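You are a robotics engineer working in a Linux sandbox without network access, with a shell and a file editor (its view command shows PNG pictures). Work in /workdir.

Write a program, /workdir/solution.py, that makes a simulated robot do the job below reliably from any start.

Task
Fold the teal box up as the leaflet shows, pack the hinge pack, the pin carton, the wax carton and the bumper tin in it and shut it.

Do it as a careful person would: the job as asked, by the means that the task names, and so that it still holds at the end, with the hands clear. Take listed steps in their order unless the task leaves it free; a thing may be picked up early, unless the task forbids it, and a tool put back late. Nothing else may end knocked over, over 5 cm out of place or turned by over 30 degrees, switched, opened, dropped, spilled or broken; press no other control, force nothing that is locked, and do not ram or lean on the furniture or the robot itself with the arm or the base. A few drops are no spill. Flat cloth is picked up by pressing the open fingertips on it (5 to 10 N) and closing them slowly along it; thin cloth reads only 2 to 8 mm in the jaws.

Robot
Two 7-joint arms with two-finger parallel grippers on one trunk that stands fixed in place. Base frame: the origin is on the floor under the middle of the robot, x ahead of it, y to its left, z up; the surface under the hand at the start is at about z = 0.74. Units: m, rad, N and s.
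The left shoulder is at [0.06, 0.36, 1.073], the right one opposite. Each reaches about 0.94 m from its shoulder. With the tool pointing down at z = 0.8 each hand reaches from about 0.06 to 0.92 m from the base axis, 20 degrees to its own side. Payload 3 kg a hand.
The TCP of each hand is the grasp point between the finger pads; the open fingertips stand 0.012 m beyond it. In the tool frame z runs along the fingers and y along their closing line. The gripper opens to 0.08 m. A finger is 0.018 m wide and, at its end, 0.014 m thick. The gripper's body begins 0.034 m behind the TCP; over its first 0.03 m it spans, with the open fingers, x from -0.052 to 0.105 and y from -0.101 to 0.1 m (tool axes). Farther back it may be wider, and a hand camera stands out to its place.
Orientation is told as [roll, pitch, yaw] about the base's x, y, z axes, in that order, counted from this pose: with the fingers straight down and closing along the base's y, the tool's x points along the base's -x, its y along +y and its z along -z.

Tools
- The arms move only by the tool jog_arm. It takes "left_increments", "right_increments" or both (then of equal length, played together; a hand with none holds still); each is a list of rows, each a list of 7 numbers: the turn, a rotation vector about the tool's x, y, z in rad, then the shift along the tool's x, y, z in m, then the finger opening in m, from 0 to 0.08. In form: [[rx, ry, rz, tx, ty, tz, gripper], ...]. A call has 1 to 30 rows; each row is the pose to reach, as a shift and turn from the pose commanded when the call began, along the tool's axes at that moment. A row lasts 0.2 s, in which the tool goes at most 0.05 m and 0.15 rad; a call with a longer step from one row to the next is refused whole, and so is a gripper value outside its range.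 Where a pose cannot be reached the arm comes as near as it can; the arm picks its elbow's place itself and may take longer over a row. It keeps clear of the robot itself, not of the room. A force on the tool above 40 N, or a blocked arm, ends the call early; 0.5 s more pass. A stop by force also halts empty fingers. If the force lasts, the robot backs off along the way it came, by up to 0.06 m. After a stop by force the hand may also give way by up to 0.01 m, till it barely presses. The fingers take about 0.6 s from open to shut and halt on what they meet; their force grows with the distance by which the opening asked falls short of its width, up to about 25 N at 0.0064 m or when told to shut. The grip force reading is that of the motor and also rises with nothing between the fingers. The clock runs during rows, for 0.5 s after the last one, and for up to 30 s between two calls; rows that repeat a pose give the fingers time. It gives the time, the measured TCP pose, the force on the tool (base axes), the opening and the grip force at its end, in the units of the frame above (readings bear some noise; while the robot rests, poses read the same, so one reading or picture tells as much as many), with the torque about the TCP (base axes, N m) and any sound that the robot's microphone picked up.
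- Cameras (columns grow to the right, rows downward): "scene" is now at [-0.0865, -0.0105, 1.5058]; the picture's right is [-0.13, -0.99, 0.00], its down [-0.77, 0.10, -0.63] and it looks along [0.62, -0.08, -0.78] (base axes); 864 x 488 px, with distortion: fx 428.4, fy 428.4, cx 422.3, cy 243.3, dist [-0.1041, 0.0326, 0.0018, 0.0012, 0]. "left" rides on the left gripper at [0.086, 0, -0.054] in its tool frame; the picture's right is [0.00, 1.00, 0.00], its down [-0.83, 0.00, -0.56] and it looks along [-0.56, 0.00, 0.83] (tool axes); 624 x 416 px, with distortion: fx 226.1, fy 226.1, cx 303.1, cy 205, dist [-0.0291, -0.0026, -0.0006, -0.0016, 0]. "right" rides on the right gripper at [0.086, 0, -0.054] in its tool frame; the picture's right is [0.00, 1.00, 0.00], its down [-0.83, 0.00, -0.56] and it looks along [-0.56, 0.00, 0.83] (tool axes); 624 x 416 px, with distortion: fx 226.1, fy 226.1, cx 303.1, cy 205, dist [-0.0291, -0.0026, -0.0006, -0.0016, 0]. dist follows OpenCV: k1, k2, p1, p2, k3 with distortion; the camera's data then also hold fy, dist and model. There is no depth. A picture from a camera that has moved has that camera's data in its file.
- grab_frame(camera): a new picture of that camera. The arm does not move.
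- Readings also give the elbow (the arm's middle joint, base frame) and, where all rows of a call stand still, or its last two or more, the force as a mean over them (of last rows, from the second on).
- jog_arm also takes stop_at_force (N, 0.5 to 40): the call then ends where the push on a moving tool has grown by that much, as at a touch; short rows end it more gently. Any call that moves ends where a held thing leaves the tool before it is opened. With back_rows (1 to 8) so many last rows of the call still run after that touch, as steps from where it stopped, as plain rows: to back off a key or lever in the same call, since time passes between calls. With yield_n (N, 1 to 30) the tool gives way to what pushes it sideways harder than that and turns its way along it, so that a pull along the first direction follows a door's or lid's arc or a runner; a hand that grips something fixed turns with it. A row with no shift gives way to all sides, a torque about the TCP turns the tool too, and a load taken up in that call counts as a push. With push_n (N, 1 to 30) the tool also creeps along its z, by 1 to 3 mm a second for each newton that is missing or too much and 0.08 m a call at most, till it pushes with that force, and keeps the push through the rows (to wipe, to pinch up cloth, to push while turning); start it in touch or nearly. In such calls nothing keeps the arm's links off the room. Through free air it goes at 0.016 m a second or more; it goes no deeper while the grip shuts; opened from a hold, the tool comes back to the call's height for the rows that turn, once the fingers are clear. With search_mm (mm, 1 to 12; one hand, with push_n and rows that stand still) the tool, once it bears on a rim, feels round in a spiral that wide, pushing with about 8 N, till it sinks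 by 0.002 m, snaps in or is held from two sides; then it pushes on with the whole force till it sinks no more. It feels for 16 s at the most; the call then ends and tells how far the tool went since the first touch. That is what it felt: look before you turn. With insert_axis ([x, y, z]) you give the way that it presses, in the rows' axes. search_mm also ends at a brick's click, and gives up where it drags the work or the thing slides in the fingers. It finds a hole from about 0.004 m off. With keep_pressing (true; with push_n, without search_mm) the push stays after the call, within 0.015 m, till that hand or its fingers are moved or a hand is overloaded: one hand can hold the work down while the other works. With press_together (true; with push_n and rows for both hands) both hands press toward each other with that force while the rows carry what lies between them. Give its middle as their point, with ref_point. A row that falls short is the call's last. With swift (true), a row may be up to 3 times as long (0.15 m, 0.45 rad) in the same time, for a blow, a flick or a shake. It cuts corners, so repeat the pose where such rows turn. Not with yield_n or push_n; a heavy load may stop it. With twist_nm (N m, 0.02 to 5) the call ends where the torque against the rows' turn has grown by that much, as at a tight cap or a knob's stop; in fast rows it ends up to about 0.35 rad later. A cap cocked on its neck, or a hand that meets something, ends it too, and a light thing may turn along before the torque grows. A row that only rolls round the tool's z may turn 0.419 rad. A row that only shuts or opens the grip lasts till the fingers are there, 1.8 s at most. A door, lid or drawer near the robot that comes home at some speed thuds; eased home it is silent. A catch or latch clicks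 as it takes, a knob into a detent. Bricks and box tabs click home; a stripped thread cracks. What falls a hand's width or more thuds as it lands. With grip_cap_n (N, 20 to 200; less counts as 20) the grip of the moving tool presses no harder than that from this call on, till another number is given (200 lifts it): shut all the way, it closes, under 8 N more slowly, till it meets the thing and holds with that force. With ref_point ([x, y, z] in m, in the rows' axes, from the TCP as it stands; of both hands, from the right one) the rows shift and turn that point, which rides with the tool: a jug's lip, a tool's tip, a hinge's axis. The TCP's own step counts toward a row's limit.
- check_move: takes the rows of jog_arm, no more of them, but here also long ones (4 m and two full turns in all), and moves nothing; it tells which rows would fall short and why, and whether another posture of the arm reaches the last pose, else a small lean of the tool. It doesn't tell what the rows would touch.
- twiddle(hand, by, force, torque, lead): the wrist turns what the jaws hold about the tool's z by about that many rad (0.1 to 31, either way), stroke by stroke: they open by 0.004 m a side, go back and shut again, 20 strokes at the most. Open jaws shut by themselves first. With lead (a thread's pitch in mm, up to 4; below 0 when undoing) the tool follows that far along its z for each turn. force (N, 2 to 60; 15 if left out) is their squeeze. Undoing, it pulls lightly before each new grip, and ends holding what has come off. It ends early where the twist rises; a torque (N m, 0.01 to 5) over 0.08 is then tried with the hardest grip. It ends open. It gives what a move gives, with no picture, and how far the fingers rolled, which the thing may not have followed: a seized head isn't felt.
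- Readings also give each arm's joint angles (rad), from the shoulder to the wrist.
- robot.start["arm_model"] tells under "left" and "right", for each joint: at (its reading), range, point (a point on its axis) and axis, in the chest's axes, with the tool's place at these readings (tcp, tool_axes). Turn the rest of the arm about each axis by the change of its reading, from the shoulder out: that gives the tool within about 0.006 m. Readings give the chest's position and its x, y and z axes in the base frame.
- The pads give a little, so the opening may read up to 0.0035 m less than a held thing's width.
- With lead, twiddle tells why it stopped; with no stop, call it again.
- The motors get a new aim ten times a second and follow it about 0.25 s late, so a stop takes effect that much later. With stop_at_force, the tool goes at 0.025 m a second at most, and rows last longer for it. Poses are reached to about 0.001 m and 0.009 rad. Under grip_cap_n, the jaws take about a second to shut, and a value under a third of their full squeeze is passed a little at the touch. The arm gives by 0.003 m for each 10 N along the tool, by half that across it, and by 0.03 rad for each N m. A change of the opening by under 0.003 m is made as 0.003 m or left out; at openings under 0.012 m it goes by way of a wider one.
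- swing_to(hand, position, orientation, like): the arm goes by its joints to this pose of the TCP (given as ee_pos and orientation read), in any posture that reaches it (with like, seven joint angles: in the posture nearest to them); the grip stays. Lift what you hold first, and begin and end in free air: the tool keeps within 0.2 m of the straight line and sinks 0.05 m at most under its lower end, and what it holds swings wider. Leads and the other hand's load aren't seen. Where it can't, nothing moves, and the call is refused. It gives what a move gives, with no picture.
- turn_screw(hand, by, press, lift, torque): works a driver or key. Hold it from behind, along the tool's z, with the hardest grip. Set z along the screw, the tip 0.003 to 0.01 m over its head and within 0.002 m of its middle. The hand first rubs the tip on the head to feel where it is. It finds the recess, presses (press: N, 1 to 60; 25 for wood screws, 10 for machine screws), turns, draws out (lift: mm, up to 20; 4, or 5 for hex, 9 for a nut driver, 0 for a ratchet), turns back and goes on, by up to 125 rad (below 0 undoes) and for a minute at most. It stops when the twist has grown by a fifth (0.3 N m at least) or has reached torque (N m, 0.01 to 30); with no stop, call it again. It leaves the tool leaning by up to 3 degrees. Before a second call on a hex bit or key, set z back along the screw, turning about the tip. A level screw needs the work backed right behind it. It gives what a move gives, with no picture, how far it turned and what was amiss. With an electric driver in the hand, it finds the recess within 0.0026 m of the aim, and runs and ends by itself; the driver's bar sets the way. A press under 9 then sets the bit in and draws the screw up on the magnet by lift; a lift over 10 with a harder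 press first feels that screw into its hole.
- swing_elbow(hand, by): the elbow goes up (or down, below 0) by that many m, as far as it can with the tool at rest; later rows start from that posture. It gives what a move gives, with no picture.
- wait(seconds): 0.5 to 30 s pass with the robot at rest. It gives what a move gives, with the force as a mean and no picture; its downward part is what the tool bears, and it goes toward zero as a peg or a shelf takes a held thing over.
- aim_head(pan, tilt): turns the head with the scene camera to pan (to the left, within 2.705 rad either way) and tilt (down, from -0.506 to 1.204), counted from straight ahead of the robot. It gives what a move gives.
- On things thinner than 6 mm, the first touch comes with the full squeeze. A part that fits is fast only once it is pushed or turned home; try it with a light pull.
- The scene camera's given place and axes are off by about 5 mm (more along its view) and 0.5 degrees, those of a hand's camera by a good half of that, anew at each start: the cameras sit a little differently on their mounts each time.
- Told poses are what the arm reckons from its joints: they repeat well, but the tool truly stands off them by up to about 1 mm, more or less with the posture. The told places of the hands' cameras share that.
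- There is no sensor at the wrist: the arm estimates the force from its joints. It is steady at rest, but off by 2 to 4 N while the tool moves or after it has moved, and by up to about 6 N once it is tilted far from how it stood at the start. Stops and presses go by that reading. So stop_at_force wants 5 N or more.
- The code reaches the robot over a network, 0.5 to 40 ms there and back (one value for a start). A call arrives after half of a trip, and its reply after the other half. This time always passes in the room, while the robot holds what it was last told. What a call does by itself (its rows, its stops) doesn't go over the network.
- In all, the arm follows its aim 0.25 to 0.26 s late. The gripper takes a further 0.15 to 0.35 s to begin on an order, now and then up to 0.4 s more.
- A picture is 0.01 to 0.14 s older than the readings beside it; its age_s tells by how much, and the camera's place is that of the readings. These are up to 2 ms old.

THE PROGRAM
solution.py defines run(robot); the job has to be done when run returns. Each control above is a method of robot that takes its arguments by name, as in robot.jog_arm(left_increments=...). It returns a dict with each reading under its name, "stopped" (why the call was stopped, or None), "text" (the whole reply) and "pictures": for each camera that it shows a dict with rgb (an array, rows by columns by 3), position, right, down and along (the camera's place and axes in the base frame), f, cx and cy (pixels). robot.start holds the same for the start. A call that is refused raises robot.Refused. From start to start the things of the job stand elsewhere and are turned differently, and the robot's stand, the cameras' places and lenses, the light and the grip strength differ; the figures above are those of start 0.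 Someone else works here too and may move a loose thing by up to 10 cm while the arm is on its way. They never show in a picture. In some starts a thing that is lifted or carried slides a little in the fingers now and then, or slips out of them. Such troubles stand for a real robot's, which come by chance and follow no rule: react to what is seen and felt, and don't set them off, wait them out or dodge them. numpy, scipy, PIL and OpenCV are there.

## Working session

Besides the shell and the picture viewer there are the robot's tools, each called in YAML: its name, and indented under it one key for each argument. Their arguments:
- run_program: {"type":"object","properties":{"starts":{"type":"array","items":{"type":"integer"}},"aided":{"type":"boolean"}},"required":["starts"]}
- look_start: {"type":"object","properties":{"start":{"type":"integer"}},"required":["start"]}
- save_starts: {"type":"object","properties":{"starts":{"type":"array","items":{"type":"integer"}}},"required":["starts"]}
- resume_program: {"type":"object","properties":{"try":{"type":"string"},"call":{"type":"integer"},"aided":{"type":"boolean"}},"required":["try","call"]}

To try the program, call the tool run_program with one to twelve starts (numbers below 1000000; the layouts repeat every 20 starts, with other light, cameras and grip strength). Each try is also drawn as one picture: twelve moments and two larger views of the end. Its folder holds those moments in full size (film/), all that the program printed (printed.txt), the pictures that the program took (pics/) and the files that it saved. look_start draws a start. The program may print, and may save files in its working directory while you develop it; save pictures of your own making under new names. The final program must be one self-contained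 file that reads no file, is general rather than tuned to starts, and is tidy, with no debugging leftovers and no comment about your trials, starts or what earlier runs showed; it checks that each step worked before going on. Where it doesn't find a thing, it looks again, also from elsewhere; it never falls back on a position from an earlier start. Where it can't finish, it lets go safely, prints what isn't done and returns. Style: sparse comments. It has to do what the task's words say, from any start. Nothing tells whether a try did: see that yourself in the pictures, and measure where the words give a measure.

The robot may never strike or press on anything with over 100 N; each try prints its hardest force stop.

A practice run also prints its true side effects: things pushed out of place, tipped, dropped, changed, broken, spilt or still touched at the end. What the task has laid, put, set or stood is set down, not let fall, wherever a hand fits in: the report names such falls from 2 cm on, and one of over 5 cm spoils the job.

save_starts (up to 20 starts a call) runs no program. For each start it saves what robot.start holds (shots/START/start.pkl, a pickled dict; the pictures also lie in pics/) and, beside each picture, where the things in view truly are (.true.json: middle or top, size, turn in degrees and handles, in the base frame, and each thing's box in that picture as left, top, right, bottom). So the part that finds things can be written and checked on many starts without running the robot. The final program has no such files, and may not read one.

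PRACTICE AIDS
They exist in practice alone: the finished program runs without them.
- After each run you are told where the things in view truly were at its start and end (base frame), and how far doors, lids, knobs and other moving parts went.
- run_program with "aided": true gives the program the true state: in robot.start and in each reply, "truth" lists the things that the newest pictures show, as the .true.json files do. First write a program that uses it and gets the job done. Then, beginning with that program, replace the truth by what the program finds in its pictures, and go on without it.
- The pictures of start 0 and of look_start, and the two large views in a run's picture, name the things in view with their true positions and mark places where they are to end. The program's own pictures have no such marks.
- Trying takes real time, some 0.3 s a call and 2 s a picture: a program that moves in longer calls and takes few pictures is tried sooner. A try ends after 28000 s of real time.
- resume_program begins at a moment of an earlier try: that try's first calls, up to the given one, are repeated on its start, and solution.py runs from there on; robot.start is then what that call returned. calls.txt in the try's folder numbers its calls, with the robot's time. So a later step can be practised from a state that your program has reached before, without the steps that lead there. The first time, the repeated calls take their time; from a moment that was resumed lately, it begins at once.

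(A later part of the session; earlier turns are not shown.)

View /tmp/s.png

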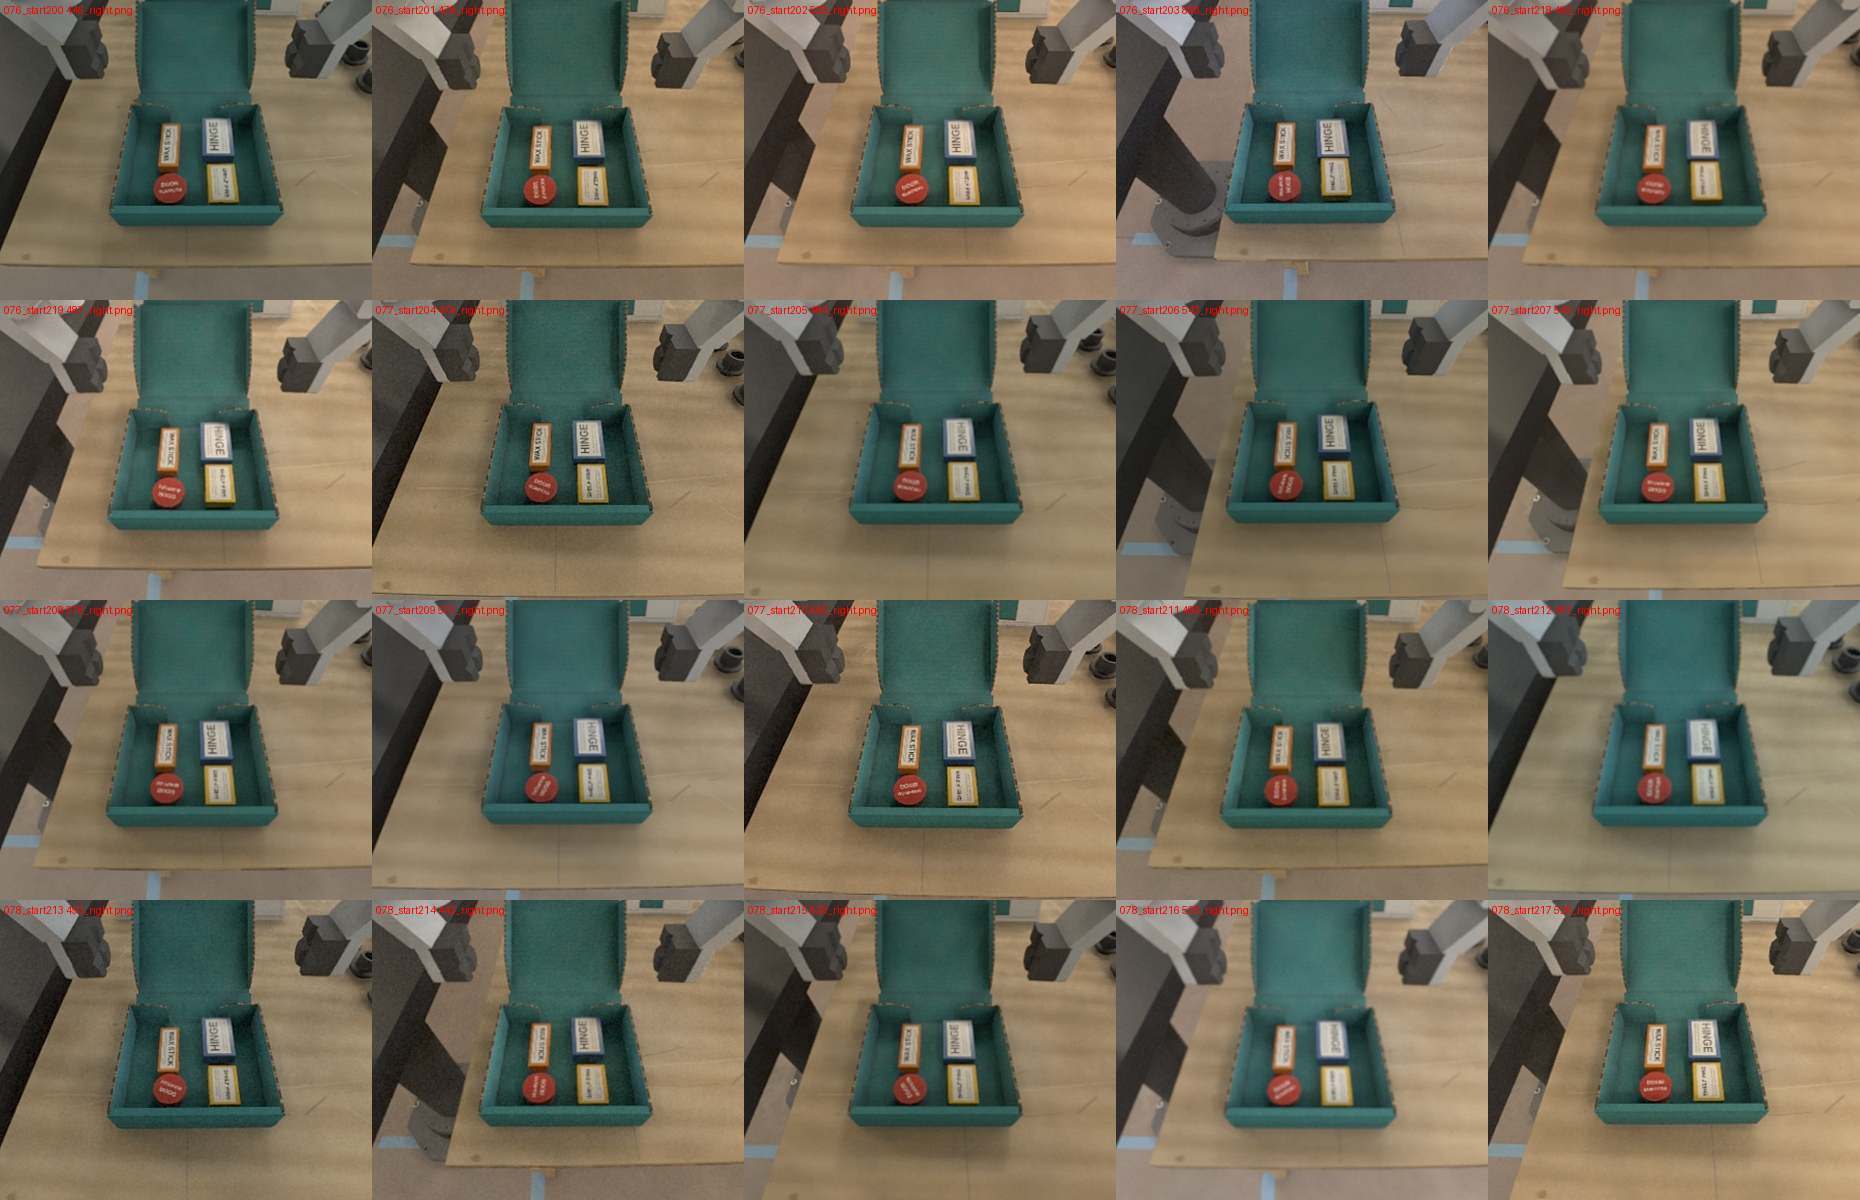

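```bash
cd /workdir; for d in runs/07[678]_*; do cmp -s $d/solution.py solution.py || echo "differs $d"; done; grep -c "left the tool" runs/07[678]_*/printed.txt | grep -v ":0"; cat runs/07[678]_*/printed.txt | grep -c "left the tool"; grep -H -v -E "left the tool|folded, packed and shut" runs/07[678]_*/printed.txt | cut -c1-170; grep -l "folded, packed and shut" runs/07[678]_*/printed.txt | wc -l
```

```text
runs/076_start203/printed.txt:3
runs/076_start219/printed.txt:1
runs/077_start206/printed.txt:1
runs/077_start207/printed.txt:2
runs/078_start215/printed.txt:4
runs/078_start216/printed.txt:1
runs/078_start217/printed.txt:1
13
runs/076_start201/printed.txt:Trouble in the step "shut the lid": the lid has not stayed shut
runs/076_start203/printed.txt:Trouble in the step "fold the sides up": the blank does not follow the fingers
runs/076_start203/printed.txt:Trouble in the step "fold the sides up": the blank does not follow the fingers
runs/076_start203/printed.txt:Trouble in the step "roll the front wall in": the inner wall does not come home
runs/076_start218/printed.txt:Trouble in the step "pack the things": the hinge pack lies otherwise than planned for
runs/077_start208/printed.txt:Trouble in the step "roll the front wall in": stopped in row 7 (right hand): the force on the tool passed its limit at 43 N (the readings ar
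runs/078_start215/printed.txt:Trouble in the step "pack the things": the wax carton lies otherwise than planned for
20
```

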